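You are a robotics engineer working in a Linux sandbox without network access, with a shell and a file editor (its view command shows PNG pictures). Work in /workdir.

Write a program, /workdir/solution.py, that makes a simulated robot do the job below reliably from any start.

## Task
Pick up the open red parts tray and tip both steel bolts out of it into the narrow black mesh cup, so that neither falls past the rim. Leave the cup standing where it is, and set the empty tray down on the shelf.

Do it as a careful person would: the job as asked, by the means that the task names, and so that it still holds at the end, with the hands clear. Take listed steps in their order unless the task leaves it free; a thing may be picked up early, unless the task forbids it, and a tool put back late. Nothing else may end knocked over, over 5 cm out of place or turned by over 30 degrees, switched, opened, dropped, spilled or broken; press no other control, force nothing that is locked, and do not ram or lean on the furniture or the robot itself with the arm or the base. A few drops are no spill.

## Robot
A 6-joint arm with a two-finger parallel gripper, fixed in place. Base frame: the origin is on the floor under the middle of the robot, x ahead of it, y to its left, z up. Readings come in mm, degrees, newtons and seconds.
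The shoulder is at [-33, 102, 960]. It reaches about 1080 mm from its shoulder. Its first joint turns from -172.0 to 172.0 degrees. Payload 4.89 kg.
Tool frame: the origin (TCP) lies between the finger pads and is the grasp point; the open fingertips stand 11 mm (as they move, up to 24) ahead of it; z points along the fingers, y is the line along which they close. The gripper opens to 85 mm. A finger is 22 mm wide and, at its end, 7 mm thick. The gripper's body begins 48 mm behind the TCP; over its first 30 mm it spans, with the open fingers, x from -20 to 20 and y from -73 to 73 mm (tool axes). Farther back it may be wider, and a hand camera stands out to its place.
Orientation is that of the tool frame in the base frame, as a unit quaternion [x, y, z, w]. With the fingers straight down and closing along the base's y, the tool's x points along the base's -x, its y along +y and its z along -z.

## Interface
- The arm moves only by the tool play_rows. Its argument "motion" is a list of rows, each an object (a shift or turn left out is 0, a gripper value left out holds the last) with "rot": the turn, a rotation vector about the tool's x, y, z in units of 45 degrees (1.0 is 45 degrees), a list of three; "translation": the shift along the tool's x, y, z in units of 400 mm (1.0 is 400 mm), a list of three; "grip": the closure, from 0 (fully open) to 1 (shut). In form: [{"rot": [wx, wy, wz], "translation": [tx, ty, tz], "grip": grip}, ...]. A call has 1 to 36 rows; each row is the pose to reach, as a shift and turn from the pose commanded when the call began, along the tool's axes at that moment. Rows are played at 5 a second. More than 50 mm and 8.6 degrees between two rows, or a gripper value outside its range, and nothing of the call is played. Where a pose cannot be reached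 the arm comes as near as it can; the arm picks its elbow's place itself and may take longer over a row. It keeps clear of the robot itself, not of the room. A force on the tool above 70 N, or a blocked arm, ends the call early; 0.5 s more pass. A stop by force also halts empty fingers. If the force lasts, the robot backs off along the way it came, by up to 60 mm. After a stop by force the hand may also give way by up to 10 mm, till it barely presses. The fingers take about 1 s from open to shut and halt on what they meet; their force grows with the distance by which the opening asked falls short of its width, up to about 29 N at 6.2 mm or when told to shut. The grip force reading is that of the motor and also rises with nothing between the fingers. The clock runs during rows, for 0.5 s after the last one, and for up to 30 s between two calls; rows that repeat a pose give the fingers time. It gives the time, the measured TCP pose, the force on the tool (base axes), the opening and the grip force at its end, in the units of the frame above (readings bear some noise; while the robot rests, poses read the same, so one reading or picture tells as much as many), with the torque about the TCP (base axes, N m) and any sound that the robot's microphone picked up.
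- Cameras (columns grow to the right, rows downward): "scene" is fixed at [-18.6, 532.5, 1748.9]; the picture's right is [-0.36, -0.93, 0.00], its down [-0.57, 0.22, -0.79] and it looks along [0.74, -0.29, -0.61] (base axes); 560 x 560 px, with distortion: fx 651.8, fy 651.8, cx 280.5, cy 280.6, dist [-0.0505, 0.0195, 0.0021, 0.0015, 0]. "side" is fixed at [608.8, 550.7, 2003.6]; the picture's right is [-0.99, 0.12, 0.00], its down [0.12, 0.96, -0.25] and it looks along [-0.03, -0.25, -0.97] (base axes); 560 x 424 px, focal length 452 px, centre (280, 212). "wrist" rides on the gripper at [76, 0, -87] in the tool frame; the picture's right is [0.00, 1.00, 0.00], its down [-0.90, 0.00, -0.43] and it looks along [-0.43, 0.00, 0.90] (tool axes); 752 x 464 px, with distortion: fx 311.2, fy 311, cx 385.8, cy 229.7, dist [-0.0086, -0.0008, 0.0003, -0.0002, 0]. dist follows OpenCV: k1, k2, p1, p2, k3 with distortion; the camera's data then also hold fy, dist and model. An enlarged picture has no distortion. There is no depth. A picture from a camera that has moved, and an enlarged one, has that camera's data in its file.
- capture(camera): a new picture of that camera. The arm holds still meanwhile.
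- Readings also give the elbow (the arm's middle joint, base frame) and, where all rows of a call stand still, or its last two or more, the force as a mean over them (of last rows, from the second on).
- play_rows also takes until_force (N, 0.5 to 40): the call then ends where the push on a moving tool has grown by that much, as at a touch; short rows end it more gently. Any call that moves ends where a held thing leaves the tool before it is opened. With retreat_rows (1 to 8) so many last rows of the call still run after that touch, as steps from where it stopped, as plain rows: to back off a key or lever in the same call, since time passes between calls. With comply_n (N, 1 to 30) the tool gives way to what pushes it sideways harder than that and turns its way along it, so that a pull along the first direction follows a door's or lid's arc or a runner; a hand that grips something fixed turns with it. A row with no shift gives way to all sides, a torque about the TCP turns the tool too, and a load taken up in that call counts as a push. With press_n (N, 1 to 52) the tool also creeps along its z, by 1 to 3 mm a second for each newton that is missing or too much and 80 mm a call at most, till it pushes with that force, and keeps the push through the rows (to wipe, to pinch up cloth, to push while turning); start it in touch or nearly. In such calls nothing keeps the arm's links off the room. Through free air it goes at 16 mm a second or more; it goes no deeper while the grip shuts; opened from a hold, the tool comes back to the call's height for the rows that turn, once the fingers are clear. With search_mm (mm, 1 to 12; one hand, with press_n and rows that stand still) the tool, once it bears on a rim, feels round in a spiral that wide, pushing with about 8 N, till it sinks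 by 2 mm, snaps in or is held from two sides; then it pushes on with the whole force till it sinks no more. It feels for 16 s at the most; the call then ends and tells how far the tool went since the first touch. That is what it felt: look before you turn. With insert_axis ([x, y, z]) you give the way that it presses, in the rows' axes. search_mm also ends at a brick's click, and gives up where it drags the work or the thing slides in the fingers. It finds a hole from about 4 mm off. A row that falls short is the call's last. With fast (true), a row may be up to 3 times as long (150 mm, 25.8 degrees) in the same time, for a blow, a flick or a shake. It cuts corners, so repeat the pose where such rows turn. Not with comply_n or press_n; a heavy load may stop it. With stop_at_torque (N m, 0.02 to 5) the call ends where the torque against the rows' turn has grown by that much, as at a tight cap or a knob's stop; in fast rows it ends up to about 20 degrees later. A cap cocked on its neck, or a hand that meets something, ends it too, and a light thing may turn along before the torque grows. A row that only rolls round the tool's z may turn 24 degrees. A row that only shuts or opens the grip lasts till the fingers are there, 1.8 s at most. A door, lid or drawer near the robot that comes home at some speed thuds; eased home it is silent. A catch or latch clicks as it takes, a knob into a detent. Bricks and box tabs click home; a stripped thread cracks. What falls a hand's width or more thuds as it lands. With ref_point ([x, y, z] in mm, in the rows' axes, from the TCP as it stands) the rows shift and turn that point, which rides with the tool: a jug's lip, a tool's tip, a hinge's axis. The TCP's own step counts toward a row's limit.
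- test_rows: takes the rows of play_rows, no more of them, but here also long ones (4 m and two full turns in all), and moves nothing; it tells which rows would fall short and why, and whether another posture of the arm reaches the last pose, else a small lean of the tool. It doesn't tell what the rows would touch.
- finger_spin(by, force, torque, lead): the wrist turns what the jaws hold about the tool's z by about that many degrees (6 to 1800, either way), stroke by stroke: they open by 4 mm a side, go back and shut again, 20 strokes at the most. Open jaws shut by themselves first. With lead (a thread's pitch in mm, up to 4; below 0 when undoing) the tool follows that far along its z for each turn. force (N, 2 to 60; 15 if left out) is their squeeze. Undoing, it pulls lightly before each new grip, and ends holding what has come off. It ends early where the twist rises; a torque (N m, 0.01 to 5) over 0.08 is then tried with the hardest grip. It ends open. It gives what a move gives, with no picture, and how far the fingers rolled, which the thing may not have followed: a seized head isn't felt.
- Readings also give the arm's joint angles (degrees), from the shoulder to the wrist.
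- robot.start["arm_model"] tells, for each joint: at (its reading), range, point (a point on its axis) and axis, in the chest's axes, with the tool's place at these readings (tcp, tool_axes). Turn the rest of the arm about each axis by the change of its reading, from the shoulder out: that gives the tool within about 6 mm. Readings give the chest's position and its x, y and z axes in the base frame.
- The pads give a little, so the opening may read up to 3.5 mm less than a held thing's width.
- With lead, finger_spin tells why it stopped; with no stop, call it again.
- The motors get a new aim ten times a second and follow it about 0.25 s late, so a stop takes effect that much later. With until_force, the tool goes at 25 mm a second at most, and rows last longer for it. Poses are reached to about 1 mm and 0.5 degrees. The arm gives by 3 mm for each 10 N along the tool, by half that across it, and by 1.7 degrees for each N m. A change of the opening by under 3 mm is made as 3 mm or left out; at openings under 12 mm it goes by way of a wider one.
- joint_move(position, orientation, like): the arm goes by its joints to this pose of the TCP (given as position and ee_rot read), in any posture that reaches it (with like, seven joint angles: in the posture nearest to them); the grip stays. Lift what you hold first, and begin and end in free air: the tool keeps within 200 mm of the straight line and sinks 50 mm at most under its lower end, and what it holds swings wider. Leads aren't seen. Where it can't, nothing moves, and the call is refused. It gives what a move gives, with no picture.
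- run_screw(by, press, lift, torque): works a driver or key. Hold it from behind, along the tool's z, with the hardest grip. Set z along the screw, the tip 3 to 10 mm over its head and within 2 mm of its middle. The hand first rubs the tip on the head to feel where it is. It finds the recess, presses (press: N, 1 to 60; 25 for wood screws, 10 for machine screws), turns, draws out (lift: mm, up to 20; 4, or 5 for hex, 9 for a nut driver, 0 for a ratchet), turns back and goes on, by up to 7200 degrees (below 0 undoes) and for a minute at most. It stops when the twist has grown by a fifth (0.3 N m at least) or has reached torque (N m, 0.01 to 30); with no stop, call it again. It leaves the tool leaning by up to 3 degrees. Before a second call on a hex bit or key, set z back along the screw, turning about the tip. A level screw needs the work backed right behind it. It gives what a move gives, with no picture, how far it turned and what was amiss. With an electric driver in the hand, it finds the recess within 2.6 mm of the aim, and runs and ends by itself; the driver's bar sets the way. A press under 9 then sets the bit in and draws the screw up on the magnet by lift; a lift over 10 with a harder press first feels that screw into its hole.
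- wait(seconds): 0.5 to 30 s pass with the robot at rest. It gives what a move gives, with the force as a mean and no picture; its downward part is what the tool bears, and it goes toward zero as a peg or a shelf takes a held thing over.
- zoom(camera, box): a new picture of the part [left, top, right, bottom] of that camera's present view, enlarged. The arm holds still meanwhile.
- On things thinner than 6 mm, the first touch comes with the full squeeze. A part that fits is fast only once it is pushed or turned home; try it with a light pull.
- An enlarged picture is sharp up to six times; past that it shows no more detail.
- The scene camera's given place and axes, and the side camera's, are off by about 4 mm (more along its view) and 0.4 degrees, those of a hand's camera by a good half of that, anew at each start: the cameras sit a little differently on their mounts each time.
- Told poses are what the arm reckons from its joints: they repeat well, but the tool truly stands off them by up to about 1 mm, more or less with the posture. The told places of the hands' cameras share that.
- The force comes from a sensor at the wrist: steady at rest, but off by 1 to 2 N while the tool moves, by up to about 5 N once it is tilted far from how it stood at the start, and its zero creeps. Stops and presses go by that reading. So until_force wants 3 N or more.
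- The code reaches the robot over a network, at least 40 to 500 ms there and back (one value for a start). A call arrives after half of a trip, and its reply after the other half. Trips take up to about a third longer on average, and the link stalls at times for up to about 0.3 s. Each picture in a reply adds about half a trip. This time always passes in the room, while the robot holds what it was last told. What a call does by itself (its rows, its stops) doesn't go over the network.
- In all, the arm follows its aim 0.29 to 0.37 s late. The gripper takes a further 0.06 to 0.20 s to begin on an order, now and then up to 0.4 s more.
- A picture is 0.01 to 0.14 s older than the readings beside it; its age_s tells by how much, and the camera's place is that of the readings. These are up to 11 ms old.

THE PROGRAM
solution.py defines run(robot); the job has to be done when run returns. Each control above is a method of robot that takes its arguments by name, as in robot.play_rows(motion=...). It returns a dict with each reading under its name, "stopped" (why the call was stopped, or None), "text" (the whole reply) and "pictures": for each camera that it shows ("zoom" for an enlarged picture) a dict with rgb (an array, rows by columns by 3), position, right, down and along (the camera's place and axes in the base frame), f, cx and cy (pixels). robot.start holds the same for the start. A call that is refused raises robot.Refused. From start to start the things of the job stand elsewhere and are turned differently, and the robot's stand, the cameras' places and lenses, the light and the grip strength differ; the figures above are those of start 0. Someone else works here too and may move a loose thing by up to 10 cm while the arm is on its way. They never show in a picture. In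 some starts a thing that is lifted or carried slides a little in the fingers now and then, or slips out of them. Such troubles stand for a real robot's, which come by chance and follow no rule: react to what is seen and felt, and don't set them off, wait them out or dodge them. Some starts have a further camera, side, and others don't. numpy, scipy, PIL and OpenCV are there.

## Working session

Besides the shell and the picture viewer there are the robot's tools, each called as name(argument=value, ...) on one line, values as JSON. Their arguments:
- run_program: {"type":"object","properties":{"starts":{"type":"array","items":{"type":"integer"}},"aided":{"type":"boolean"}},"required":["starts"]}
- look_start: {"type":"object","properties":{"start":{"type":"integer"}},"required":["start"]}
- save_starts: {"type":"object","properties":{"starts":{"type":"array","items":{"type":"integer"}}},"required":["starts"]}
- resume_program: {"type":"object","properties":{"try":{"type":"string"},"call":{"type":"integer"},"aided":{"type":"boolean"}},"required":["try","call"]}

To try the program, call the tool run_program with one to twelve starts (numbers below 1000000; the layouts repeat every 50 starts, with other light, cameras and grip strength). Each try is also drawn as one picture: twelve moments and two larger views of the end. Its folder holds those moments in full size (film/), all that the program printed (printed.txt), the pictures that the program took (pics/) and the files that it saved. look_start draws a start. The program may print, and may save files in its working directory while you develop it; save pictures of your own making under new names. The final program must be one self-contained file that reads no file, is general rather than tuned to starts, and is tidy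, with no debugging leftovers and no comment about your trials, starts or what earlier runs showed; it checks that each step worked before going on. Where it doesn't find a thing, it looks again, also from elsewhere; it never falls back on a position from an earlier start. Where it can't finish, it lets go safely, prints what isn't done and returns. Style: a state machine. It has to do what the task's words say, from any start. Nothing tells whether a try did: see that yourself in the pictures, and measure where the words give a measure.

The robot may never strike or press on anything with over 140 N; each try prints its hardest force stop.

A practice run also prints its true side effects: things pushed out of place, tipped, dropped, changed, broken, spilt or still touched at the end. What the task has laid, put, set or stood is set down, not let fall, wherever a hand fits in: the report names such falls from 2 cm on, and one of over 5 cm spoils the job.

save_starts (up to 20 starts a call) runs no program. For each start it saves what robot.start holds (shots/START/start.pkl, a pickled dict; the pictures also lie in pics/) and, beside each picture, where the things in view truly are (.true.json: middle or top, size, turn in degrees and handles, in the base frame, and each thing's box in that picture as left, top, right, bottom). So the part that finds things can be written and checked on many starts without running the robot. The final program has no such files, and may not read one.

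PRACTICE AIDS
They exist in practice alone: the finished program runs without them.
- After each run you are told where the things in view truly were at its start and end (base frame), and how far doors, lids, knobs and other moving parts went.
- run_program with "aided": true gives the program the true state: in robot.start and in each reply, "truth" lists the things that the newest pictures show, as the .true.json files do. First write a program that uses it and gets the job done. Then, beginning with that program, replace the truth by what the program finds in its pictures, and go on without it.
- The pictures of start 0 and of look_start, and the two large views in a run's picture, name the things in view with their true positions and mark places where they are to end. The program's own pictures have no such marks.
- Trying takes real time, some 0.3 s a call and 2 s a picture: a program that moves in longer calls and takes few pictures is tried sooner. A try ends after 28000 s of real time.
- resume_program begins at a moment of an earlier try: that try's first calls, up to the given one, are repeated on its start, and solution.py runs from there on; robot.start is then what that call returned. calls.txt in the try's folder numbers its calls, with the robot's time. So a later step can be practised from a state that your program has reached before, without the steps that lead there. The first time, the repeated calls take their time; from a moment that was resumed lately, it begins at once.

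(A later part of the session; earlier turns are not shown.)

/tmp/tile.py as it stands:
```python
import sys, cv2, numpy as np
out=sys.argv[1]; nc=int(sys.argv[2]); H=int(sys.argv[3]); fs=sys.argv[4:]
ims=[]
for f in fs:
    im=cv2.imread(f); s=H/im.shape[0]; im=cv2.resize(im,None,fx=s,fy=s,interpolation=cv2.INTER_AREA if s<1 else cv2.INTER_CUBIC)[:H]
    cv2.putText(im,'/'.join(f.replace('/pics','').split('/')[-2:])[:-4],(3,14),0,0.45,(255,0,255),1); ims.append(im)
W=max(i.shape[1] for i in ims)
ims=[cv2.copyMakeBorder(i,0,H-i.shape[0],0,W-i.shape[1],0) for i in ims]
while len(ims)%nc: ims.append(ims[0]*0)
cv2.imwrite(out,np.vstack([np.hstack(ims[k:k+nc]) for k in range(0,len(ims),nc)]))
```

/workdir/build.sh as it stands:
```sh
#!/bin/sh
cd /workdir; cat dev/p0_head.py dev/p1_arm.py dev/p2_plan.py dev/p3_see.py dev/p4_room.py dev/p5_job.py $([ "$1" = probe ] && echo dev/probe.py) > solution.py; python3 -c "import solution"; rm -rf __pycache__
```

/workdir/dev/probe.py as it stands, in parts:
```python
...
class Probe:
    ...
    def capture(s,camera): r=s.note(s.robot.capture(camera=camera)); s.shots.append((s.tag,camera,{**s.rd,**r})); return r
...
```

```bash
cd /workdir; cat dev/p1_arm.py dev/p2_plan.py
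```

```text
# ---------------------------------------------------------------- the arm and the room

# Balls (x, y, z, radius) that wrap the nearly shut hand, its camera and the last link.
HAND = np.array(
    [[sx * x, sy * y, z, r] for sx in (-1, 1) for sy in (-1, 1) for x, y, z, r in (
        (5, 16, 17, 8), (5, 16, -2, 9), (5, 35, -17, 11), (7, 46, -38, 12), (6, 55, -58, 14))]
    + [[0, 0, -58, 24], [80, 0, -93, 24], [52, 0, -108, 20], [-47, 0, -96, 25], [-40, 0, -170, 20]]
    + [[0, 0, z, 43] for z in (-105, -140, -180, -220, -265)], float)
LINK_RADIUS = 50.0


class Arm:
    """Closed-form kinematics of the arm with its elbow up, from the robot's own model."""

    def __init__(self, start):
        model, used = start["arm_model"], [0, 1, 3, 4, 5, 6]
        axes, origin = np.array(start["chest axes"]), np.array(start["chest position"])
        points = np.array(model["point"])[used] @ axes + origin
        across, out = np.array(model["axis"])[[1, 5]] @ axes
        self.limits = np.array(model["range"])[used]
        self.base = points[0]
        self.upper, self.fore = (norm(np.cross(points[k + 1] - points[k], across)) for k in (1, 2))
        self.offset = (points[4] - points[0]) @ across
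        self.wrist = (points[4] - points[5]) @ out
        tcp = np.array(model["tcp"]) @ axes + origin
        self.hand = norm(np.cross(tcp - points[4], out))

    def solve(self, tool):
        """Joint angles, spare reach, and points on the wrist and forearm for tool poses."""
        x, z = tool[..., :3, 0], tool[..., :3, 2]
        centre = tool[..., :3, 3] - self.hand * z - self.base
        q1 = np.arctan2(centre[..., 1], centre[..., 0]) - np.arcsin(
            self.offset / np.maximum(norm(centre[..., :2]), self.offset))
        radial = np.stack([np.cos(q1), np.sin(q1), 0 * q1], -1)
        across = np.cross(UP, radial)
        q5 = np.arccos(np.clip((z * across).sum(-1), -1, 1))
        out = np.cross(z, across) / np.maximum(np.sin(q5), 1e-6)[..., None]
        knuckle = centre - self.wrist * out
        r, h = (knuckle * radial).sum(-1), knuckle[..., 2]
        span = np.hypot(r, h)
        q3 = np.arccos(np.clip(
            (span ** 2 - self.upper ** 2 - self.fore ** 2) / (2 * self.upper * self.fore), -1, 1))
        q2 = np.arctan2(r, h) - np.arctan2(
            self.fore * np.sin(q3), self.upper + self.fore * np.cos(q3))
        q4 = q2 + q3 + np.pi / 2 - np.arctan2((out * radial).sum(-1), out[..., 2])
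        q4 = (q4 + np.radians(76)) % (2 * np.pi) - np.radians(76)
        q6 = np.arctan2(-(x * np.cross(z, out)).sum(-1), -(x * out).sum(-1))
        elbow = self.upper * (np.sin(q2)[..., None] * radial + np.cos(q2)[..., None] * UP)
        forearm_end = knuckle - self.offset * across
        links = [centre - 50 * out, knuckle - 20 * out, knuckle - 70 * across,
                 forearm_end - 15 * across]
        links += [forearm_end + part * (elbow - forearm_end) for part in (0.15, 0.3, 0.5)]
        return (np.degrees(np.stack([q1, q2, q3, q4, q5, q6], -1)),
                self.upper + self.fore - span, np.stack(links, -2) + self.base)

    def pose(self, joints):
        q1, q2, q3, q4, q5, q6 = np.moveaxis(np.asarray(joints, float), -1, 0)
        swing = turn(2, q1)
        upper, fore, last = (swing @ turn(1, angle) for angle in (q2, q2 + q3, q2 + q3 - q4))
        rotation = last @ turn(0, 90 - q5) @ turn(1, 180) @ turn(2, q6)
        position = (self.base + self.upper * upper[..., 2] + self.fore * fore[..., 2]
                    + self.offset * swing[..., 1] + self.wrist * last[..., 0]
                    + self.hand * rotation[..., 2])
        return frame(rotation, position)


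class Room:
    """The shelf, the wall behind it and the clutter on it."""

    CELL, TOP = 6.0, 330.0

    def __init__(self, level, inward, front, wall, middle):
        self.level, self.inward, self.front, self.wall = level, inward, front, wall
        self.along = np.cross(inward, UP)
        self.axes = np.array([self.along, inward, UP])
        self.corner = np.array([middle @ self.along - 700, front - 120, level])
        self.shape = (int(1400 / self.CELL), int((wall - front + 120) / self.CELL) + 1,
                      int(self.TOP / self.CELL))
        self.distance = np.full(self.shape, self.TOP)

    def cells(self):
        index = np.stack(np.meshgrid(*map(np.arange, self.shape), indexing="ij"), -1)
        return ((index + 0.5) * self.CELL + self.corner) @ self.axes

    def fill(self, occupied):
        """Take these cells, and all below them, as clutter."""
        solid = np.maximum.accumulate(occupied[..., ::-1], -1)[..., ::-1]
        if solid.any():
            self.distance = (ndimage.distance_transform_edt(~solid) - 0.5) * self.CELL

    def to_clutter(self, points):
        index = (points @ self.axes.T - self.corner) / self.CELL - 0.5
        inside = np.clip(index, 0, np.array(self.shape) - 1)
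        near = ndimage.map_coordinates(self.distance, np.moveaxis(inside, -1, 0), order=1)
        return np.hypot(near, norm(index - inside) * self.CELL)

    def to_wall(self, points):
        return self.wall - points @ self.inward

    def to_surface(self, points):
        """Height over the shelf, or over the space kept for the machine in front of it."""
        ahead = self.front - points @ self.inward
        return points[..., 2] - self.level - np.clip(0.6 * (ahead - 20), 0, 25)


def to_cup(points, cup):
    beside = norm(points[..., :2] - cup[:2]) - CUP_RADIUS
    above = points[..., 2] - cup[2] - CUP_HEIGHT
    return np.hypot(np.maximum(beside, 0), np.maximum(above, 0)) + np.minimum(
        np.maximum(beside, above), 0)


# ---------------------------------------------------------------- planning

UNSAFE = 100.0
GRIP_HEIGHT = 48.0
FIRST_LIFT, HOVER = 25.0, 70.0
RISE_POSES = 4
WALL_GAP = 3.5

# The tilts at which the pour halts. The bolts can leave a front (-1) or a back (1) corner
# from its spill tilt on, and most have left by the main tilt.
POUR_TILTS = (55.0, 68.0, 80.0, 92.0, 105.0, 113.0, 121.0, 129.0)
ENTRY_TILT, MAIN_TILT = POUR_TILTS[0], POUR_TILTS[4]
SPILL_TILT = {-1: 80.0, 1: 92.0}

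# Tilts, and how far the tray's lowest point stays above the rim at each. Past upright,
# that point is the lip, which hangs over the open mouth.
RIM_GAPS = (ENTRY_TILT, 80, 92, 105), (14, 5, 4, 2)

TRAY_POINTS = np.unique(np.array(
    [(a + b) / 2 for a in TRAY for b in TRAY if (abs(a - b) < 3).sum() >= 2]).round(), axis=0)


@dataclass
class Corner:
    """A corner to pour from, and how: end is the sign of its x, side that of its y.

    The bolts are gathered straight into the corner, then poured at the slant, an angle from
    the tray's length. They come down so far ahead of the lip and so far aside, toward the
    long wall. Their scatter is given as a cost.
    """
    end: int
    side: int
    slant: float
    ahead: float
    aside: float
    scatter: float

    @property
    def lip(self):
        height = TRAY_HEIGHT if self.side > 0 else TRAY_FRONT_HEIGHT
        return np.array([self.end * TRAY_HALF_LENGTH, self.side * TRAY_HALF_WIDTH, height])

    @property
    def throw(self):
        return np.array([self.ahead, self.end * self.side * self.aside, 0])

    def downhill(self, tilts):
        """The direction, in the tray's frame, in which the bolts run at these tilts."""
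        slant = np.interp(tilts, POUR_TILTS[:2], [45, self.slant])
        return self.side * (slant if self.end > 0 else 180 - slant)

    def tipped(self, tilts):
        """The tray's rotations when it pours from this corner along the base's x."""
        return turn(1, tilts) @ turn(2, -self.downhill(tilts))


# The steep slant lets the tray pour along the room's wall, into a cup that stands against it.
CORNERS = [Corner(end, *way) for end in (-1, 1) for way in (
    (1, 45, 19, 0, 0.0), (-1, 50, 27, 10, 0.2), (-1, 83, 23, 26, 3.0))]


@dataclass
class Grasp:
    """The tool's pose in the tray's frame, and the corners that it leaves free to pour from."""
    tool: np.ndarray
    corners: list

    @property
    def blindness(self):
        """A cost for a camera that hangs low, from where it can't see how the tray is held."""
        return 15 * max(-0.2 - self.tool[2, 0], 0)


@dataclass
class Plan:
    cost: float
    grasp: Grasp
    corner: Corner
    bearing: float
    carry: np.ndarray


def wall_grasps():
    """Pinches on the three high walls, with the hand leaning in the wall's plane."""
    back, side = TRAY_HALF_WIDTH - TRAY_WALL / 2, TRAY_HALF_LENGTH - TRAY_WALL / 2
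    grasps = []
    for camera, lean in itertools.product((0, 180), (-50, -40, -30, -15, 0, 15, 30, 40, 50)):
        pitch = turn(1, 180 + lean) @ turn(2, camera)
        opposite = [corner for corner in CORNERS if corner.side < 0]
        grasps.append(Grasp(frame(pitch, [0, back, GRIP_HEIGHT]), opposite))
        for end in (-1, 1):
            spot = [end * side, 12 - max(0, lean) / 5 + min(0, lean) / 10, GRIP_HEIGHT]
            opposite = [corner for corner in CORNERS if corner.end != end]
            grasps.append(Grasp(frame(turn(2, 90) @ pitch, spot), opposite))
    return grasps


def shortfall(value, least, ample):
    """0 where a margin is ample, 1 where it is the least to plan with, steep beyond."""
    part = np.maximum(ample - value, 0) / (ample - least)
    return part ** 2 + 6 * UNSAFE * np.maximum(part - 1, 0)


class Planner:
    """Rates and chooses paths. A cost of UNSAFE or more means that a margin is used up."""

    def __init__(self, arm, room, cup):
        self.arm, self.room, self.cup = arm, room, cup

    def tool_cost(self, tool):
        """The cost of tool paths, whose poses run along the last axis before the matrices."""
        room = self.room
        joints, reach, links = self.arm.solve(tool)
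        balls = np.concatenate([place(tool, HAND[:, :3]), links], -2)
        radii = np.r_[HAND[:, 3], np.full(links.shape[-2], LINK_RADIUS)]
        gap = np.minimum.reduce([room.to_wall(balls), room.to_surface(balls),
                                 room.to_clutter(balls), to_cup(balls, self.cup)]) - radii
        small = radii < 20
        own = norm(balls[..., :len(HAND) - 2, None, :] - links[..., None, 3:, :])
        own = (own - HAND[:-2, 3:] - LINK_RADIUS).min((-1, -2))
        spare = np.minimum(joints - self.arm.limits[:, 0], self.arm.limits[:, 1] - joints).min(-1)
        cost = (shortfall(gap[..., small].min(-1), 3, 20) + shortfall(gap[..., ~small].min(-1), 6, 45)
                + shortfall(own, 5, 30) + shortfall(spare, 3, 15) + shortfall(reach, 6, 35)
                + shortfall(90 - abs(joints[..., 4] - 90), 14, 35))
        jump = abs(np.diff(joints, axis=-2)).max((-1, -2), initial=0) > 70
        return cost.max(-1) + UNSAFE * jump

    def descent_cost(self, tool):
        return self.tool_cost(shifted(tool[..., None, :, :], np.linspace(0, HOVER, 3)[:, None] * UP))

    def route(self, start, end):
        """The best path for the empty hand: up, across by its joints, and down."""
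        paths, lengths = [], []
        for height, back in itertools.product((130, 200, 270, 340), (0, 70, 150)):
            ends = np.array([start, end])
            rise = np.maximum(self.room.level + height - ends[:, 2, 3], 0)
            by = rise[:, None] * UP - back * self.room.inward
            joints = self.arm.solve(shifted(ends, by))[0]
            parts = np.linspace(0, 1, 6)[:-1, None]
            paths.append(np.concatenate([shifted(start, parts * by[0]),
                                         self.arm.pose(np.linspace(*joints, 30)),
                                         shifted(end, parts[::-1] * by[1])]))
            lengths.append(norm(by).sum() / 1000)
        paths = np.array(paths)
        costs = self.tool_cost(paths[:, :, None])
        costs = np.maximum(costs - np.maximum(costs[:, :1], costs[:, -1:]), 0).max(-1) + costs.mean(-1)
        return paths[(costs + lengths).argmin()]

    def vantage(self, eye, target, camera, flipped=False):
        """A safe tool pose from which the wrist camera, near the eye, sees a target beside the fingers."""
        toward = (self.arm.base - eye) * [1, 1, 0]
        eyes = eye + np.arange(0, 400, 25)[:, None] * toward / norm(toward)
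        rays = (target - eyes) / norm(target - eyes)[:, None]
        x = np.cross(self.room.along if flipped else -self.room.along, rays)
        x /= norm(x)[:, None]
        rolls = np.array([0, -20, 20, -40, 40])[:, None]
        rotations = np.stack([x, np.cross(rays, x), rays], -1) @ turn(2, rolls) @ turn(1, 11)
        poses = frame(rotations, eyes - rotations @ camera)
        costs = self.tool_cost(poses[:, :, None]) + norm(eyes - eye) / 250 + abs(rolls) / 100
        return poses[np.unravel_index(costs.argmin(), costs.shape)]

    def way_down(self, grip, way, barred):
        """A way down for the level tray: this one or, if it is not free, one to another place."""
        def apart(trays):
            return sum(shortfall(norm(trays[..., :3, 3] - spot), 70, 100) for spot in barred)

        cup_gap = to_cup(place(way, TRAY_POINTS), self.cup).min()
        if cup_gap > 8 and self.tool_cost(way @ grip) + apart(way[-1]) < UNSAFE:
            return way
        room = self.room
        steps = np.array(list(itertools.product(range(-300, 301, 15), range(-150, 151, 15), [0])))
        trays = shifted(way[-1], steps @ room.axes)
        inside = trays[:, :3, 3] @ room.inward - room.front
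        cost = (self.descent_cost(trays @ grip) + shortfall(self.tray_gap(trays), 5, 20)
                + shortfall(inside, 55, 80) + apart(trays) + norm(steps) / 100)
        heights = np.array([[way[0, 2, 3] - way[-1, 2, 3]], [FIRST_LIFT], [0]])
        return shifted(trays[cost.argmin()], heights * UP)

    def tray_gap(self, tray, mind_cup=True):
        points = place(tray, TRAY_POINTS)
        gap = np.minimum(self.room.to_wall(points), self.room.to_clutter(points))
        return (np.minimum(gap, to_cup(points, self.cup)) if mind_cup else gap).min(-1)

    def stand_off(self, tray, grip, gap):
        """How far trays have to move off the wall to clear it and to stay within reach."""
        room, tool = self.room, tray @ grip
        push = np.maximum.reduce([
            gap - room.to_wall(place(tray, TRAY)).min(-1), np.zeros(tray.shape[:-2]),
            (HAND[:, 3] + 20 - room.to_wall(place(tool, HAND[:, :3]))).max(-1)])
        for _ in range(3):
            _, reach, links = self.arm.solve(shifted(tool, -push[..., None] * room.inward))
            push += np.maximum.reduce([1.2 * (22 - reach), 0 * push,
                                       LINK_RADIUS + 25 - room.to_wall(links).min(-1)])
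        return push

    def pour(self, grip, corner, bearings, tilts):
        """Tray poses (bearing by tilt) for a pour, and how far each is kept from its aim.

        The lip is set so that the bolts come down in the cup's middle. The whole tray
        stays above the rim, so that it cannot drag the cup.
        """
        swing = turn(2, np.asarray(bearings, float)[:, None])
        rotation = swing @ corner.tipped(tilts)
        tray = frame(rotation, self.cup - swing @ corner.throw - rotation @ corner.lip)
        height = self.cup[2] + CUP_HEIGHT + np.interp(tilts, *RIM_GAPS)
        tray = shifted(tray, (height - lowest(tray))[..., None] * UP)
        push = self.stand_off(tray, grip, WALL_GAP)
        return shifted(tray, -push[..., None] * self.room.inward), push

    def pour_cost(self, grip, corner, bearings, tilts):
        """The cost of a pour toward each bearing, and the tray's pose as that begins."""
        trays, push = self.pour(grip, corner, bearings, tilts)
        leeway = np.interp(np.array(tilts) - SPILL_TILT[corner.side], [-10, 0, 10], [300, 16, 0])
        cost = (self.tool_cost(trays @ grip) + 20 * shortfall((leeway - push).min(-1), -30, 0)
                + shortfall(self.tray_gap(trays, mind_cup=False).min(-1), 2, 4))
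        return cost, trays[:, 0]

    def carry(self, grip, start, end, corner, bearing, tilt):
        """The best path from a level tray pose to one tipped toward a bearing, and its cost."""
        room, parts, middle = self.room, np.linspace(0, 1, 15), TRAY_HEIGHT / 2 * UP
        first, last = place(start, middle[None])[0], place(end, middle[None])[0]
        toward = np.sign((last - first) @ room.along) * room.along
        outset = heading(start) + corner.downhill(0)
        short = wrap(bearing - outset)
        crossings, lengths = [], []
        for forward, aside, haste, spin in itertools.product(
                (0, 40, 90), (0, 60), (0.4, 1, 2.5), (short, short - np.copysign(360, short))):
            via = first - forward * room.inward + aside * toward
            progress = np.minimum(parts * haste, 1) if haste > 1 else parts ** (1 / haste)
            rotation = turn(2, outset + spin * parts) @ corner.tipped(tilt * progress)
            crossings.append(frame(rotation, via + parts[:, None] * (last - via) - rotation @ middle))
            lengths.append(abs(spin) / 400 + (forward + aside) / 600)
        cross = np.array(crossings)[:, :-1]
        cross = shifted(cross, (self.cup[2] + CUP_HEIGHT + 16 - lowest(cross))[..., None] * UP)
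        cross = shifted(cross, -self.stand_off(cross, grip, 15)[..., None] * room.inward)
        climb = (cross[:, :1, :3, 3] - start[:3, 3]) / RISE_POSES
        rise = shifted(start, np.arange(RISE_POSES)[:, None] * climb)
        paths = np.concatenate([rise, cross, np.tile(end, (len(cross), 1, 1, 1))], 1)
        gap = self.tray_gap(paths[:, :-1])
        overhang = (room.front - place(paths, middle[None])[..., 0, :] @ room.inward).max(-1)
        cost = (self.tool_cost(paths @ grip) + lengths + shortfall(-overhang, -100, 40)
                + shortfall(gap[:, :RISE_POSES].min(-1) - np.minimum(gap[:, 0], 8), -2, 0)
                + shortfall(gap[:, RISE_POSES:].min(-1), 6, 14))
        return cost.min(), paths[cost.argmin()]

    def plan(self, tray):
        """The cheapest grasp, carry and pour for a tray that rests at this pose, or None."""
        start = shifted(tray, FIRST_LIFT * UP)
        bearings, options = np.arange(0, 360, 10.0), []
        for grasp in wall_grasps():
            first = self.descent_cost(tray @ grasp.tool) + grasp.blindness
            for corner in grasp.corners if first < UNSAFE else []:
                costs, ends = self.pour_cost(grasp.tool, corner, bearings, POUR_TILTS[:-1])
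                options += [(first + corner.scatter + cost, grasp, corner, bearing, end)
                            for cost, bearing, end in zip(costs, bearings, ends) if cost < UNSAFE]
        best = None
        for cost, grasp, corner, bearing, end in sorted(options, key=lambda option: option[0])[:150]:
            if cost >= (best.cost if best else UNSAFE):
                break
            extra, path = self.carry(grasp.tool, start, end, corner, bearing, ENTRY_TILT)
            if cost + extra < (best.cost if best else UNSAFE):
                best = Plan(cost + extra, grasp, corner, bearing, path)
        return best
```

run_program(starts=[32,33,34,35,36,37,38,39,40,41,42,43])

```text
start 32: the program ran to its end; ended at 118 s after 54 calls; force stops 0; side effects: none; picture: runs/029_start32/film.png
truly, at the start (base frame, mm): red parts tray middle [690.0, 456.0, 944.0], turned -76.0 degrees; pen pot middle [796.0, 368.0, 967.0], turned 23.0 degrees; medium hex bolt middle [691.0, 456.0, 929.0], turned -79.0 degrees; short hex bolt middle [693.0, 422.0, 929.0], turned 98.0 degrees
truly, at the end (base frame, mm): red parts tray middle [690.0, 456.0, 944.0], turned -76.0 degrees; pen pot middle [796.0, 366.0, 967.0], turned 22.0 degrees; medium hex bolt middle [808.0, 373.0, 929.0], turned -166.0 degrees; short hex bolt middle [783.0, 372.0, 929.0], turned -164.0 degrees; rivet set box middle [602.0, 678.0, 1018.0], turned -45.0 degrees; hand wheel middle [558.0, 290.0, 835.0], turned to 0.0 degrees (shut 0.0, open 360.0); bit case snap lid middle [494.0, 686.0, 969.0], turned to -0.0 degrees (shut 0.0, open 100.0); short hammer middle [458.0, 588.0, 935.0], turned -45.0 degrees; red bit case middle [496.0, 687.0, 941.0], turned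 -45.0 degrees
truly, parts that move: bit case snap lid turns from 0 (shut) to 100 (open) degrees: -0 at the start, -0 to -0 on the way, -0 at the end; hand wheel turns from 0 (shut) to 360 (open) degrees: 0 at the start, 0 to 0 on the way, 0 at the end
Done: the bolts lie in the standing cup and the tray stands empty on the shelf.

start 33: the program ran to its end; ended at 99 s after 52 calls; force stops 0; side effects: none; picture: runs/029_start33/film.png
truly, at the start (base frame, mm): red parts tray middle [781.0, 386.0, 944.0], turned -64.0 degrees; pen pot middle [846.0, 203.0, 967.0], turned 33.0 degrees; medium hex bolt middle [783.0, 386.0, 929.0], turned -67.0 degrees; short hex bolt middle [791.0, 354.0, 929.0], turned 109.0 degrees
truly, at the end (base frame, mm): red parts tray middle [781.0, 386.0, 944.0], turned -64.0 degrees; pen pot middle [845.0, 208.0, 967.0], turned 34.0 degrees; medium hex bolt middle [841.0, 215.0, 929.0], turned 87.0 degrees; short hex bolt middle [855.0, 198.0, 929.0], turned -84.0 degrees; rivet set box middle [637.0, 572.0, 1018.0], turned -45.0 degrees; bit case snap lid middle [530.0, 580.0, 969.0], turned to -0.0 degrees (shut 0.0, open 100.0); short hammer middle [494.0, 482.0, 935.0], turned -45.0 degrees; hand wheel middle [594.0, 184.0, 835.0], turned to 0.0 degrees (shut 0.0, open 360.0); red bit case middle [531.0, 581.0, 941.0], turned -45.0 degrees
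truly, parts that move: bit case snap lid turns from 0 (shut) to 100 (open) degrees: -0 at the start, -0 to -0 on the way, -0 at the end; hand wheel turns from 0 (shut) to 360 (open) degrees: 0 at the start, 0 to 0 on the way, 0 at the end
Done: the bolts lie in the standing cup and the tray stands empty on the shelf.

start 34: the program ran to its end; ended at 115 s after 56 calls; force stops 0; side effects: none; picture: runs/029_start34/film.png
truly, at the start (base frame, mm): red parts tray middle [665.0, 430.0, 944.0], turned -52.0 degrees; pen pot middle [754.0, 344.0, 967.0], turned -33.0 degrees; medium hex bolt middle [666.0, 431.0, 929.0], turned -54.0 degrees; short hex bolt middle [681.0, 401.0, 929.0], turned 122.0 degrees
truly, at the end (base frame, mm): red parts tray middle [665.0, 430.0, 944.0], turned -52.0 degrees; pen pot middle [753.0, 343.0, 967.0], turned -32.0 degrees; medium hex bolt middle [756.0, 324.0, 947.0], turned 27.0 degrees; short hex bolt middle [755.0, 345.0, 945.0], turned -143.0 degrees; rivet set box middle [673.0, 607.0, 1018.0], turned -45.0 degrees; short hammer middle [529.0, 517.0, 935.0], turned -45.0 degrees; bit case snap lid middle [565.0, 615.0, 969.0], turned to -0.0 degrees (shut 0.0, open 100.0); red bit case middle [567.0, 616.0, 941.0], turned -45.0 degrees; hand wheel middle [629.0, 219.0, 835.0], turned to 0.0 degrees (shut 0.0, open 360.0); long measuring tape middle [424.0, 644.0, 950.0], turned 35.0 degrees
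truly, parts that move: bit case snap lid turns from 0 (shut) to 100 (open) degrees: -0 at the start, -0 to -0 on the way, -0 at the end; hand wheel turns from 0 (shut) to 360 (open) degrees: 0 at the start, 0 to 0 on the way, 0 at the end
Done: the bolts lie in the standing cup and the tray stands empty on the shelf.

start 35: the program ran to its end; ended at 114 s after 63 calls; force stops 0; side effects: none; picture: runs/029_start35/film.png
truly, at the start (base frame, mm): red parts tray middle [840.0, 402.0, 944.0], turned -67.0 degrees; pen pot middle [775.0, 249.0, 967.0], turned -148.0 degrees; medium hex bolt middle [841.0, 402.0, 929.0], turned -70.0 degrees; short hex bolt middle [848.0, 369.0, 929.0], turned 106.0 degrees
truly, at the end (base frame, mm): red parts tray middle [840.0, 402.0, 944.0], turned -67.0 degrees; pen pot middle [775.0, 247.0, 967.0], turned -148.0 degrees; medium hex bolt middle [774.0, 262.0, 929.0], turned 79.0 degrees; short hex bolt middle [776.0, 235.0, 929.0], turned 77.0 degrees; rivet set box middle [673.0, 607.0, 1018.0], turned -45.0 degrees; hand wheel middle [629.0, 219.0, 835.0], turned to 0.0 degrees (shut 0.0, open 360.0); bit case snap lid middle [565.0, 615.0, 969.0], turned to -0.0 degrees (shut 0.0, open 100.0); short hammer middle [529.0, 518.0, 935.0], turned -45.0 degrees; pliers middle [1077.0, 157.0, 926.0], turned -45.0 degrees; red bit case middle [566.0, 617.0, 941.0], turned -45.0 degrees
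truly, parts that move: bit case snap lid turns from 0 (shut) to 100 (open) degrees: -0 at the start, -0 to -0 on the way, -0 at the end; hand wheel turns from 0 (shut) to 360 (open) degrees: 0 at the start, 0 to 0 on the way, 0 at the end
Done: the bolts lie in the standing cup and the tray stands empty on the shelf.

start 36: the program ran to its end; ended at 114 s after 57 calls; force stops 0; side effects: none; picture: runs/029_start36/film.png
truly, at the start (base frame, mm): red parts tray middle [680.0, 462.0, 944.0], turned 125.0 degrees; pen pot middle [846.0, 348.0, 967.0], turned -34.0 degrees; medium hex bolt middle [678.0, 461.0, 929.0], turned 122.0 degrees; short hex bolt middle [664.0, 492.0, 929.0], turned -61.0 degrees
truly, at the end (base frame, mm): red parts tray middle [679.0, 462.0, 944.0], turned 126.0 degrees; pen pot middle [846.0, 351.0, 967.0], turned -35.0 degrees; medium hex bolt middle [845.0, 352.0, 929.0], turned -83.0 degrees; short hex bolt middle [825.0, 353.0, 934.0], turned 3.0 degrees; rivet set box middle [637.0, 642.0, 1018.0], turned -45.0 degrees; bit case snap lid middle [530.0, 650.0, 969.0], turned to -0.0 degrees (shut 0.0, open 100.0); short hammer middle [494.0, 553.0, 935.0], turned -45.0 degrees; red bit case middle [531.0, 652.0, 941.0], turned -45.0 degrees; hand wheel middle [594.0, 255.0, 835.0], turned to 0.0 degrees (shut 0.0, open 360.0)
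truly, parts that move: bit case snap lid turns from 0 (shut) to 100 (open) degrees: -0 at the start, -0 to -0 on the way, -0 at the end; hand wheel turns from 0 (shut) to 360 (open) degrees: 0 at the start, 0 to 0 on the way, 0 at the end
Done: the bolts lie in the standing cup and the tray stands empty on the shelf.

start 37: the program ran to its end; ended at 103 s after 56 calls; force stops 0; side effects: none; picture: runs/029_start37/film.png
truly, at the start (base frame, mm): red parts tray middle [735.0, 453.0, 944.0], turned 9.0 degrees; pen pot middle [812.0, 280.0, 967.0], turned -176.0 degrees; medium hex bolt middle [735.0, 454.0, 929.0], turned 6.0 degrees; short hex bolt middle [769.0, 453.0, 929.0], turned -177.0 degrees
truly, at the end (base frame, mm): red parts tray middle [736.0, 453.0, 944.0], turned 9.0 degrees; pen pot middle [811.0, 280.0, 967.0], turned -176.0 degrees; medium hex bolt middle [813.0, 274.0, 947.0], turned 86.0 degrees; short hex bolt middle [828.0, 282.0, 929.0], turned 53.0 degrees; rivet set box middle [602.0, 678.0, 1018.0], turned -45.0 degrees; hand wheel middle [559.0, 290.0, 835.0], turned to 0.0 degrees (shut 0.0, open 360.0); bit case snap lid middle [494.0, 686.0, 969.0], turned to -0.0 degrees (shut 0.0, open 100.0); short hammer middle [458.0, 588.0, 935.0], turned -45.0 degrees; red bit case middle [496.0, 687.0, 941.0], turned -45.0 degrees
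truly, parts that move: bit case snap lid turns from 0 (shut) to 100 (open) degrees: -0 at the start, -0 to -0 on the way, -0 at the end; hand wheel turns from 0 (shut) to 360 (open) degrees: 0 at the start, 0 to 0 on the way, 0 at the end
Done: the bolts lie in the standing cup and the tray stands empty on the shelf.

start 38: the program ran to its end; ended at 106 s after 55 calls; force stops 0; side effects: none; picture: runs/029_start38/film.png
truly, at the start (base frame, mm): red parts tray middle [654.0, 383.0, 944.0], turned -65.0 degrees; pen pot middle [863.0, 310.0, 967.0], turned 45.0 degrees; medium hex bolt middle [655.0, 383.0, 929.0], turned -68.0 degrees; short hex bolt middle [663.0, 350.0, 929.0], turned 109.0 degrees
truly, at the end (base frame, mm): red parts tray middle [653.0, 383.0, 944.0], turned -65.0 degrees; pen pot middle [864.0, 310.0, 967.0], turned 46.0 degrees; medium hex bolt middle [874.0, 311.0, 929.0], turned 142.0 degrees; short hex bolt middle [852.0, 305.0, 929.0], turned -10.0 degrees; rivet set box middle [602.0, 607.0, 1018.0], turned -45.0 degrees; short hammer middle [458.0, 517.0, 935.0], turned -45.0 degrees; hand wheel middle [559.0, 219.0, 835.0], turned to 0.0 degrees (shut 0.0, open 360.0); bit case snap lid middle [494.0, 615.0, 969.0], turned to -0.0 degrees (shut 0.0, open 100.0); red bit case middle [496.0, 616.0, 941.0], turned -45.0 degrees
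truly, parts that move: bit case snap lid turns from 0 (shut) to 100 (open) degrees: -0 at the start, -0 to -0 on the way, -0 at the end; hand wheel turns from 0 (shut) to 360 (open) degrees: 0 at the start, 0 to 0 on the way, 0 at the end
there is no room to tip further; next: retrace
Done: the bolts lie in the standing cup and the tray stands empty on the shelf.

start 39: the program ran to its end; ended at 136 s after 61 calls; force stops 0; side effects: none; picture: runs/029_start39/film.png
truly, at the start (base frame, mm): red parts tray middle [694.0, 408.0, 944.0], turned -88.0 degrees; pen pot middle [807.0, 264.0, 967.0], turned -58.0 degrees; medium hex bolt middle [695.0, 408.0, 929.0], turned -91.0 degrees; short hex bolt middle [690.0, 375.0, 929.0], turned 86.0 degrees
truly, at the end (base frame, mm): red parts tray middle [711.0, 420.0, 944.0], turned -93.0 degrees; pen pot middle [806.0, 251.0, 967.0], turned -63.0 degrees; medium hex bolt middle [791.0, 246.0, 929.0], turned 11.0 degrees; short hex bolt middle [815.0, 256.0, 929.0], turned 177.0 degrees; rivet set box middle [637.0, 643.0, 1018.0], turned -45.0 degrees; hand wheel middle [594.0, 255.0, 835.0], turned to 0.0 degrees (shut 0.0, open 360.0); short hammer middle [494.0, 553.0, 935.0], turned -45.0 degrees; bit case snap lid middle [530.0, 650.0, 969.0], turned to -0.0 degrees (shut 0.0, open 100.0); red bit case middle [531.0, 652.0, 941.0], turned -45.0 degrees
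truly, parts that move: bit case snap lid turns from 0 (shut) to 100 (open) degrees: -0 at the start, -0 to -0 on the way, -0 at the end; hand wheel turns from 0 (shut) to 360 (open) degrees: 0 at the start, 0 to 0 on the way, 0 at the end
the tray slipped or met something on the way back; next: set_down
Done: the bolts lie in the standing cup and the tray stands empty on the shelf.

start 40: the program ran to its end; ended at 106 s after 52 calls; force stops 0; side effects: none; picture: runs/029_start40/film.png
truly, at the start (base frame, mm): red parts tray middle [601.0, 459.0, 944.0], turned -42.0 degrees; pen pot middle [737.0, 410.0, 967.0], turned 158.0 degrees; medium hex bolt middle [602.0, 460.0, 929.0], turned -45.0 degrees; short hex bolt middle [622.0, 433.0, 929.0], turned 132.0 degrees
truly, at the end (base frame, mm): red parts tray middle [601.0, 460.0, 944.0], turned -41.0 degrees; pen pot middle [735.0, 410.0, 967.0], turned 157.0 degrees; medium hex bolt middle [721.0, 398.0, 934.0], turned -113.0 degrees; short hex bolt middle [740.0, 399.0, 929.0], turned -42.0 degrees; rivet set box middle [637.0, 643.0, 1018.0], turned -45.0 degrees; short hammer middle [494.0, 553.0, 935.0], turned -45.0 degrees; bit case snap lid middle [530.0, 650.0, 969.0], turned to -0.0 degrees (shut 0.0, open 100.0); red bit case middle [531.0, 652.0, 941.0], turned -45.0 degrees; hand wheel middle [594.0, 255.0, 835.0], turned to 0.0 degrees (shut 0.0, open 360.0); long measuring tape middle [388.0, 679.0, 950.0], turned 35.0 degrees
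truly, parts that move: bit case snap lid turns from 0 (shut) to 100 (open) degrees: -0 at the start, -0 to -0 on the way, -0 at the end; hand wheel turns from 0 (shut) to 360 (open) degrees: 0 at the start, 0 to 0 on the way, 0 at the end
Done: the bolts lie in the standing cup and the tray stands empty on the shelf.

start 41: the program ran to its end; ended at 144 s after 55 calls; force stops 0; side effects: none; picture: runs/029_start41/film.png
truly, at the start (base frame, mm): red parts tray middle [681.0, 492.0, 944.0], turned 77.0 degrees; pen pot middle [925.0, 410.0, 967.0], turned -129.0 degrees; medium hex bolt middle [679.0, 492.0, 929.0], turned 74.0 degrees; short hex bolt middle [693.0, 523.0, 929.0], turned -109.0 degrees
truly, at the end (base frame, mm): red parts tray middle [681.0, 491.0, 944.0], turned 77.0 degrees; pen pot middle [924.0, 407.0, 967.0], turned -129.0 degrees; medium hex bolt middle [927.0, 417.0, 929.0], turned 48.0 degrees; short hex bolt middle [917.0, 398.0, 929.0], turned 80.0 degrees; rivet set box middle [637.0, 713.0, 1018.0], turned -45.0 degrees; short hammer middle [494.0, 624.0, 935.0], turned -45.0 degrees; hand wheel middle [594.0, 326.0, 835.0], turned to 0.0 degrees (shut 0.0, open 360.0); bit case snap lid middle [530.0, 721.0, 969.0], turned to -0.0 degrees (shut 0.0, open 100.0); red bit case middle [531.0, 723.0, 941.0], turned -45.0 degrees
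truly, parts that move: bit case snap lid turns from 0 (shut) to 100 (open) degrees: -0 at the start, -0 to -0 on the way, -0 at the end; hand wheel turns from 0 (shut) to 360 (open) degrees: 0 at the start, 0 to 0 on the way, 0 at the end
Done: the bolts lie in the standing cup and the tray stands empty on the shelf.

start 42: the program ran to its end; ended at 119 s after 53 calls; force stops 0; side effects: none; picture: runs/029_start42/film.png
truly, at the start (base frame, mm): red parts tray middle [617.0, 486.0, 944.0], turned 138.0 degrees; pen pot middle [841.0, 302.0, 967.0], turned 1.0 degrees; medium hex bolt middle [616.0, 485.0, 929.0], turned 135.0 degrees; short hex bolt middle [596.0, 512.0, 929.0], turned -48.0 degrees
truly, at the end (base frame, mm): red parts tray middle [617.0, 486.0, 944.0], turned 138.0 degrees; pen pot middle [840.0, 306.0, 967.0], turned 0.0 degrees; medium hex bolt middle [846.0, 300.0, 929.0], turned -131.0 degrees; short hex bolt middle [839.0, 325.0, 929.0], turned 91.0 degrees; rivet set box middle [602.0, 678.0, 1018.0], turned -45.0 degrees; short hammer middle [458.0, 588.0, 935.0], turned -45.0 degrees; bit case snap lid middle [494.0, 686.0, 969.0], turned to -0.0 degrees (shut 0.0, open 100.0); red bit case middle [496.0, 687.0, 941.0], turned -45.0 degrees; hand wheel middle [559.0, 290.0, 835.0], turned to 0.0 degrees (shut 0.0, open 360.0); long measuring tape middle [353.0, 715.0, 950.0], turned 35.0 degrees
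truly, parts that move: bit case snap lid turns from 0 (shut) to 100 (open) degrees: -0 at the start, -0 to -0 on the way, -0 at the end; hand wheel turns from 0 (shut) to 360 (open) degrees: 0 at the start, 0 to 0 on the way, 0 at the end
Done: the bolts lie in the standing cup and the tray stands empty on the shelf.

start 43: the program ran to its end; ended at 143 s after 56 calls; force stops 0; side effects: none; picture: runs/029_start43/film.png
truly, at the start (base frame, mm): red parts tray middle [828.0, 478.0, 944.0], turned 58.0 degrees; pen pot middle [903.0, 243.0, 967.0], turned -150.0 degrees; medium hex bolt middle [827.0, 478.0, 929.0], turned 55.0 degrees; short hex bolt middle [850.0, 503.0, 929.0], turned -129.0 degrees
truly, at the end (base frame, mm): red parts tray middle [828.0, 478.0, 944.0], turned 58.0 degrees; pen pot middle [900.0, 246.0, 967.0], turned -151.0 degrees; medium hex bolt middle [909.0, 231.0, 929.0], turned 128.0 degrees; short hex bolt middle [883.0, 244.0, 934.0], turned 12.0 degrees; rivet set box middle [708.0, 643.0, 1018.0], turned -45.0 degrees; bit case snap lid middle [600.0, 650.0, 969.0], turned to -0.0 degrees (shut 0.0, open 100.0); short hammer middle [564.0, 553.0, 935.0], turned -45.0 degrees; red bit case middle [602.0, 652.0, 941.0], turned -45.0 degrees; hand wheel middle [665.0, 255.0, 835.0], turned to 0.0 degrees (shut 0.0, open 360.0)
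truly, parts that move: bit case snap lid turns from 0 (shut) to 100 (open) degrees: -0 at the start, -0 to -0 on the way, -0 at the end; hand wheel turns from 0 (shut) to 360 (open) degrees: 0 at the start, 0 to 0 on the way, 0 at the end
Done: the bolts lie in the standing cup and the tray stands empty on the shelf.
```

```bash
cd /workdir; cp solution.py /tmp/solution_029.py; cat runs/029_start39/calls.txt | cut -c1-220 | tail -32; ls runs/029_start39/pics runs/029_start39/film
```

```text
30 72.3 s capture
31 75.0 s play_rows
32 75.2 s capture
33 77.9 s play_rows
34 78.1 s capture
35 81.2 s play_rows
36 81.4 s capture
37 84.1 s play_rows
38 84.3 s capture
39 87.2 s play_rows
40 88.9 s wait
41 96.4 s play_rows
42 98.5 s play_rows
43 100.0 s play_rows
44 107.0 s play_rows
45 107.2 s capture
46 109.8 s play_rows
47 110.0 s capture
48 113.6 s play_rows
49 113.8 s capture
50 121.0 s play_rows
51 121.2 s capture
52 124.4 s play_rows
53 124.6 s capture
54 126.8 s play_rows
55 127.0 s capture
56 131.8 s play_rows
57 132.0 s capture
58 132.4 s zoom
59 134.9 s play_rows
60 135.2 s capture
61 135.5 s zoom
runs/029_start39/film:
00_0s.png
01_8s.png
02_15s.png
03_28s.png
04_47s.png
05_60s.png
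06_68s.png
07_81s.png
08_96s.png
09_114s.png
10_121s.png
11_136s.png

runs/029_start39/pics:
000_scene.json
000_scene.png
000_side.json
000_side.png
000_wrist.json
000_wrist.png
001_scene.json
001_scene.png
003_wrist.json
003_wrist.png
006_wrist.json
006_wrist.png
008_wrist.json
008_wrist.png
011_wrist.json
011_wrist.png
014_wrist.json
014_wrist.png
016_wrist.json
016_wrist.png
019_wrist.json
019_wrist.png
024_wrist.json
024_wrist.png
026_wrist.json
026_wrist.png
029_wrist.json
029_wrist.png
032_wrist.json
032_wrist.png
037_wrist.json
037_wrist.png
039_wrist.json
039_wrist.png
042_wrist.json
042_wrist.png
044_wrist.json
044_wrist.png
047_wrist.json
047_wrist.png
049_wrist.json
049_wrist.png
059_wrist.json
059_wrist.png
061_wrist.json
061_wrist.png
064_wrist.json
064_wrist.png
067_wrist.json
067_wrist.png
069_wrist.json
069_wrist.png
071_wrist.json
071_wrist.png
074_wrist.json
074_wrist.png
075_zoom.json
075_zoom.png
077_wrist.json
077_wrist.png
078_zoom.json
078_zoom.png
```

View /workdir/runs/029_start39/film.png

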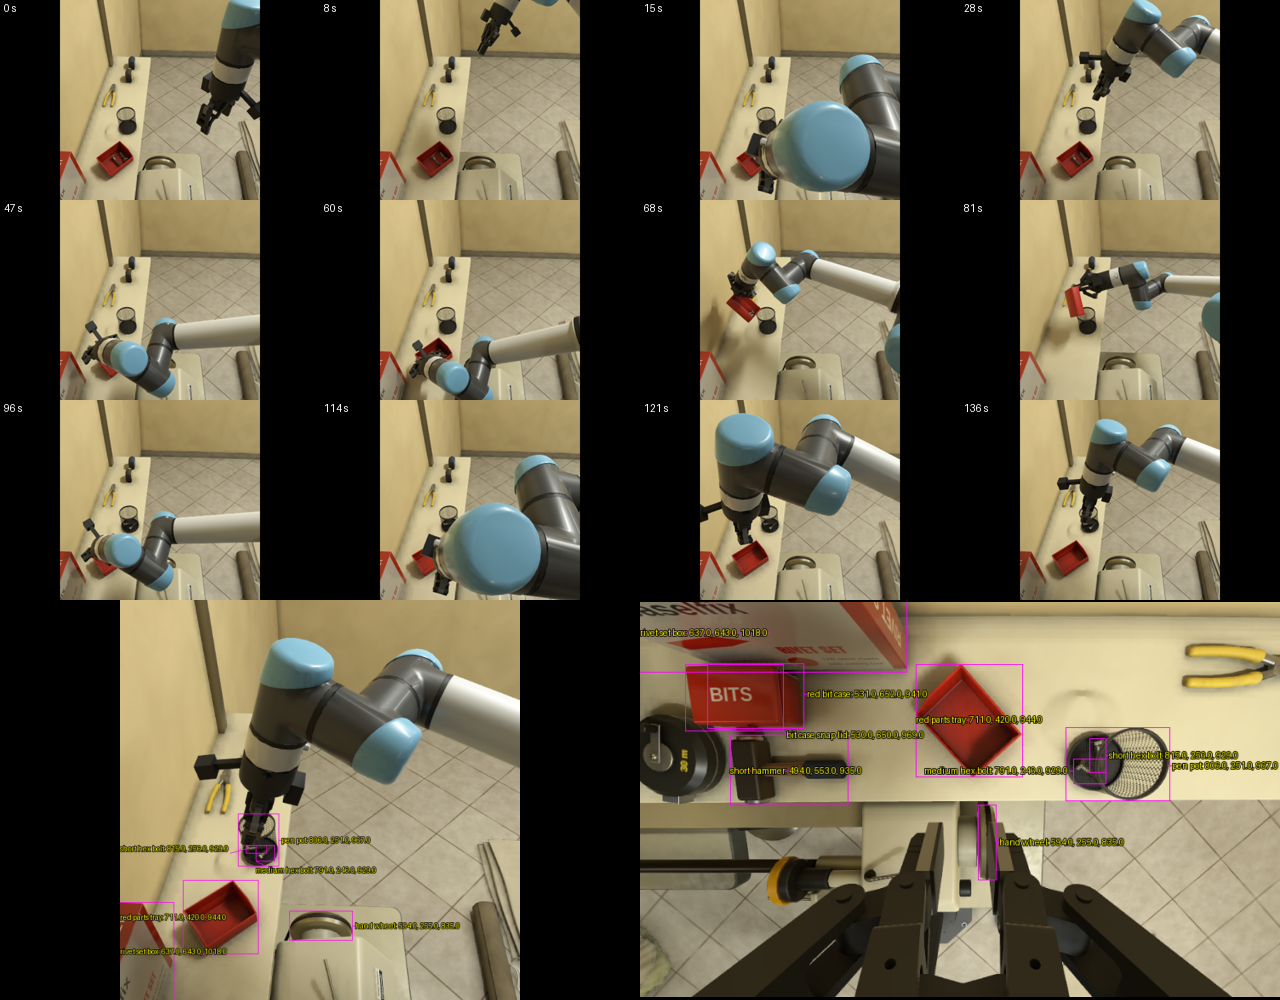

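```bash
cd /workdir/runs/029_start39; cat printed.txt; cat calls.txt | head -30 | tr '\n' ';'; python3 /tmp/tile.py /tmp/t.png 3 400 film/07_81s.png film/08_96s.png film/09_114s.png pics/032_wrist.png pics/044_wrist.png pics/049_wrist.png; ls; grep -l "slipped or met\|slipped as" ../*/printed.txt | xargs grep -H "slipped or met\|slipped as"
```

```text
the tray slipped or met something on the way back; next: set_down
Done: the bolts lie in the standing cup and the tray stands empty on the shelf.
1 0.1 s capture;2 3.9 s play_rows;3 4.1 s capture;4 8.0 s play_rows;5 8.2 s capture;6 10.8 s play_rows;7 11.0 s capture;8 14.6 s play_rows;9 14.8 s capture;10 22.0 s play_rows;11 22.2 s capture;12 25.4 s play_rows;13 25.6 s capture;14 27.8 s play_rows;15 28.0 s capture;16 40.2 s play_rows;17 46.7 s play_rows;18 46.9 s capture;19 51.1 s play_rows;20 51.3 s capture;21 54.8 s play_rows;22 55.0 s capture;23 57.7 s play_rows;24 59.8 s play_rows;25 60.0 s capture;26 63.1 s play_rows;27 68.4 s play_rows;28 68.6 s capture;29 72.1 s play_rows;30 72.3 s capture;calls.txt
film
film.png
pics
printed.txt
solution.py
../015_start63/printed.txt:the tray slipped or met something on the way back; next: set_down
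../029_start39/printed.txt:the tray slipped or met something on the way back; next: set_down
```

View /tmp/t.png

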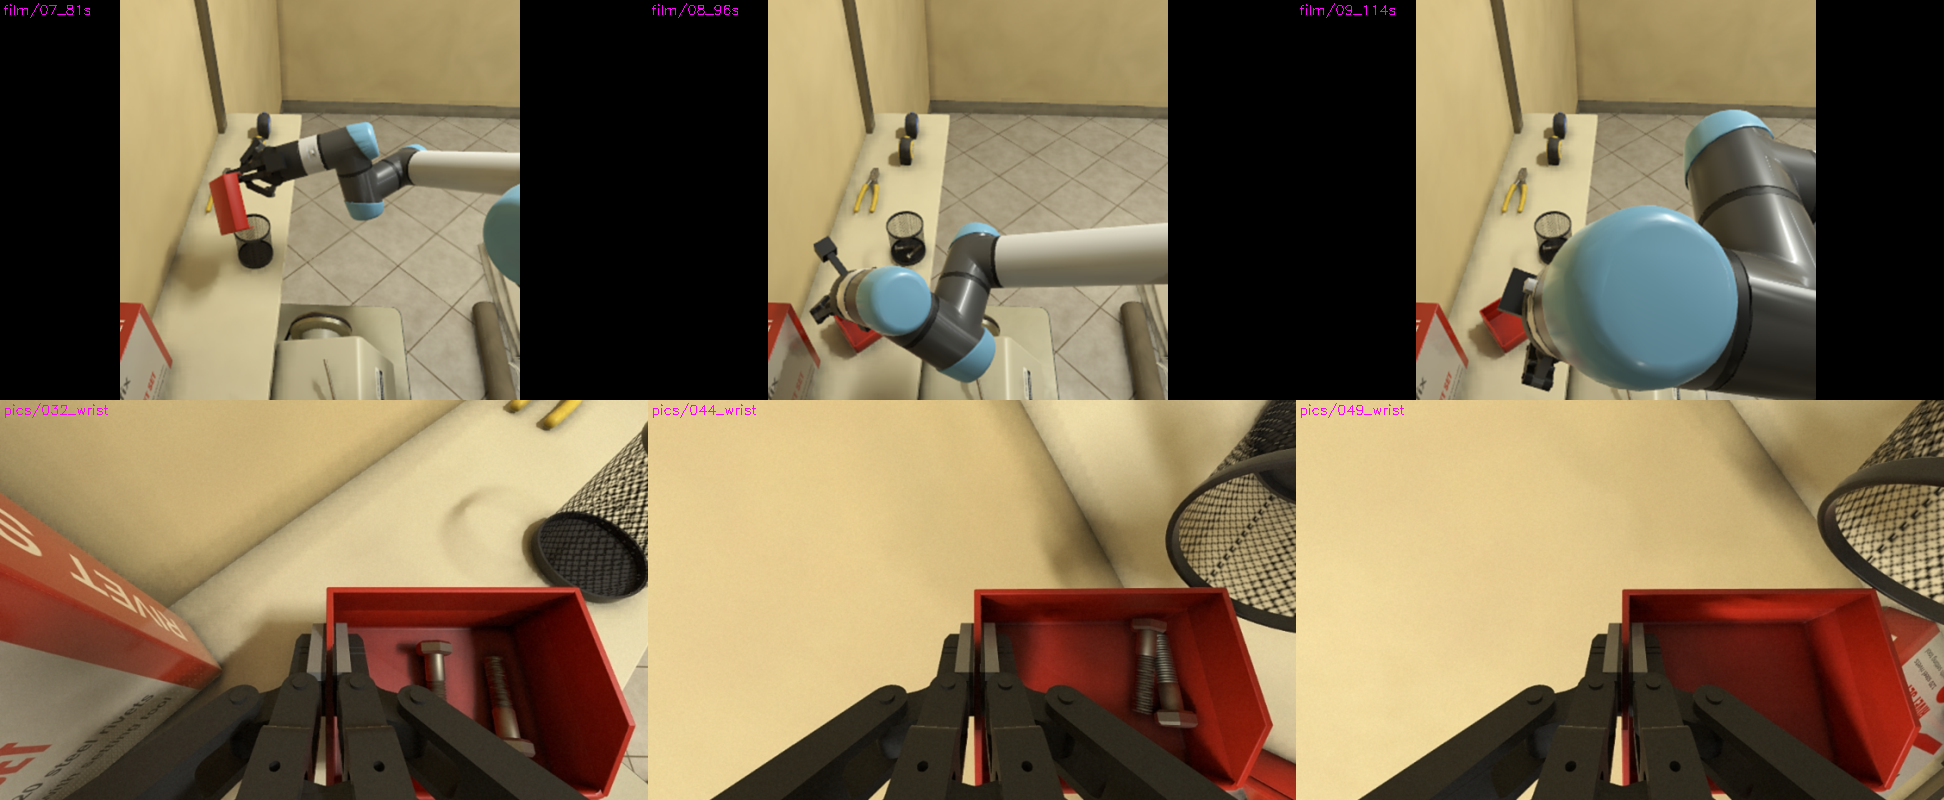

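```bash
cd /workdir; cat > solution.py <<'E'
def run(robot):
    print(robot.start["text"][:1500])
    robot.capture(camera="wrist"); robot.capture(camera="side")
E
```

```text
(no output)
```

resume_program(try="029_start39", call=41)

```text
start 39: the program ran to its end; ended at 97 s after 2 calls; force stops 0; side effects: none; picture: runs/030_start39/film.png
truly, at the start (base frame, mm): red parts tray middle [694.0, 408.0, 944.0], turned -88.0 degrees; pen pot middle [807.0, 264.0, 967.0], turned -58.0 degrees; medium hex bolt middle [695.0, 408.0, 929.0], turned -91.0 degrees; short hex bolt middle [690.0, 375.0, 929.0], turned 86.0 degrees
truly, at the end (base frame, mm): red parts tray middle [711.0, 420.0, 944.0], turned -93.0 degrees; pen pot middle [806.0, 251.0, 967.0], turned -63.0 degrees; medium hex bolt middle [791.0, 246.0, 929.0], turned 11.0 degrees; short hex bolt middle [815.0, 256.0, 929.0], turned 177.0 degrees; rivet set box middle [637.0, 643.0, 1018.0], turned -45.0 degrees; bit case snap lid middle [530.0, 650.0, 969.0], turned to -0.0 degrees (shut 0.0, open 100.0); red bit case middle [531.0, 652.0, 941.0], turned -45.0 degrees; short hammer middle [494.0, 553.0, 935.0], turned -45.0 degrees; hand wheel middle [594.0, 255.0, 835.0], turned to 0.0 degrees (shut 0.0, open 360.0); long measuring tape middle [388.0, 679.0, 950.0], turned 35.0 degrees
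truly, parts that move: bit case snap lid turns from 0 (shut) to 100 (open) degrees: -0 at the start, -0 to -0 on the way, -0 at the end; hand wheel turns from 0 (shut) to 360 (open) degrees: 0 at the start, 0 to 0 on the way, 0 at the end
t: 96.4
position: [698.8, 464.8, 1082.7]
ee_rot: [0.924, 0.009, 0.382, -0.006]
force: [0.9, -1.7, 0.5]
torque: [0.18, 0.05, 0.13]
width: 0.0
finger_force: 20.8
joint angles: [32.8, 28.4, 0.0, 83.2, 152.0, 111.5, -156.3]
elbow: [226.1, 114.8, 1333.9]
joints allow a turn about the tool's z of: [330.0, -10.0]
chest position: [-0.1, -0.0, 960.1]
chest axes: [[1.0, 0.0, 0.0], [0.0, 1.0, 0.0001], [0.0, -0.0001, 1.0]]
heard: thud
stopped in row 35: the held thing left the tool; the commanded pose is now the measured one
```

```bash
cd /workdir; ./build.sh; cmp solution.py /tmp/solution_029.py && echo restored; ls runs | tail -2; ls runs/030*/pics
```

```text
restored
029_start43
030_start39
056_wrist.json
056_wrist.png
057_side.json
057_side.png
```

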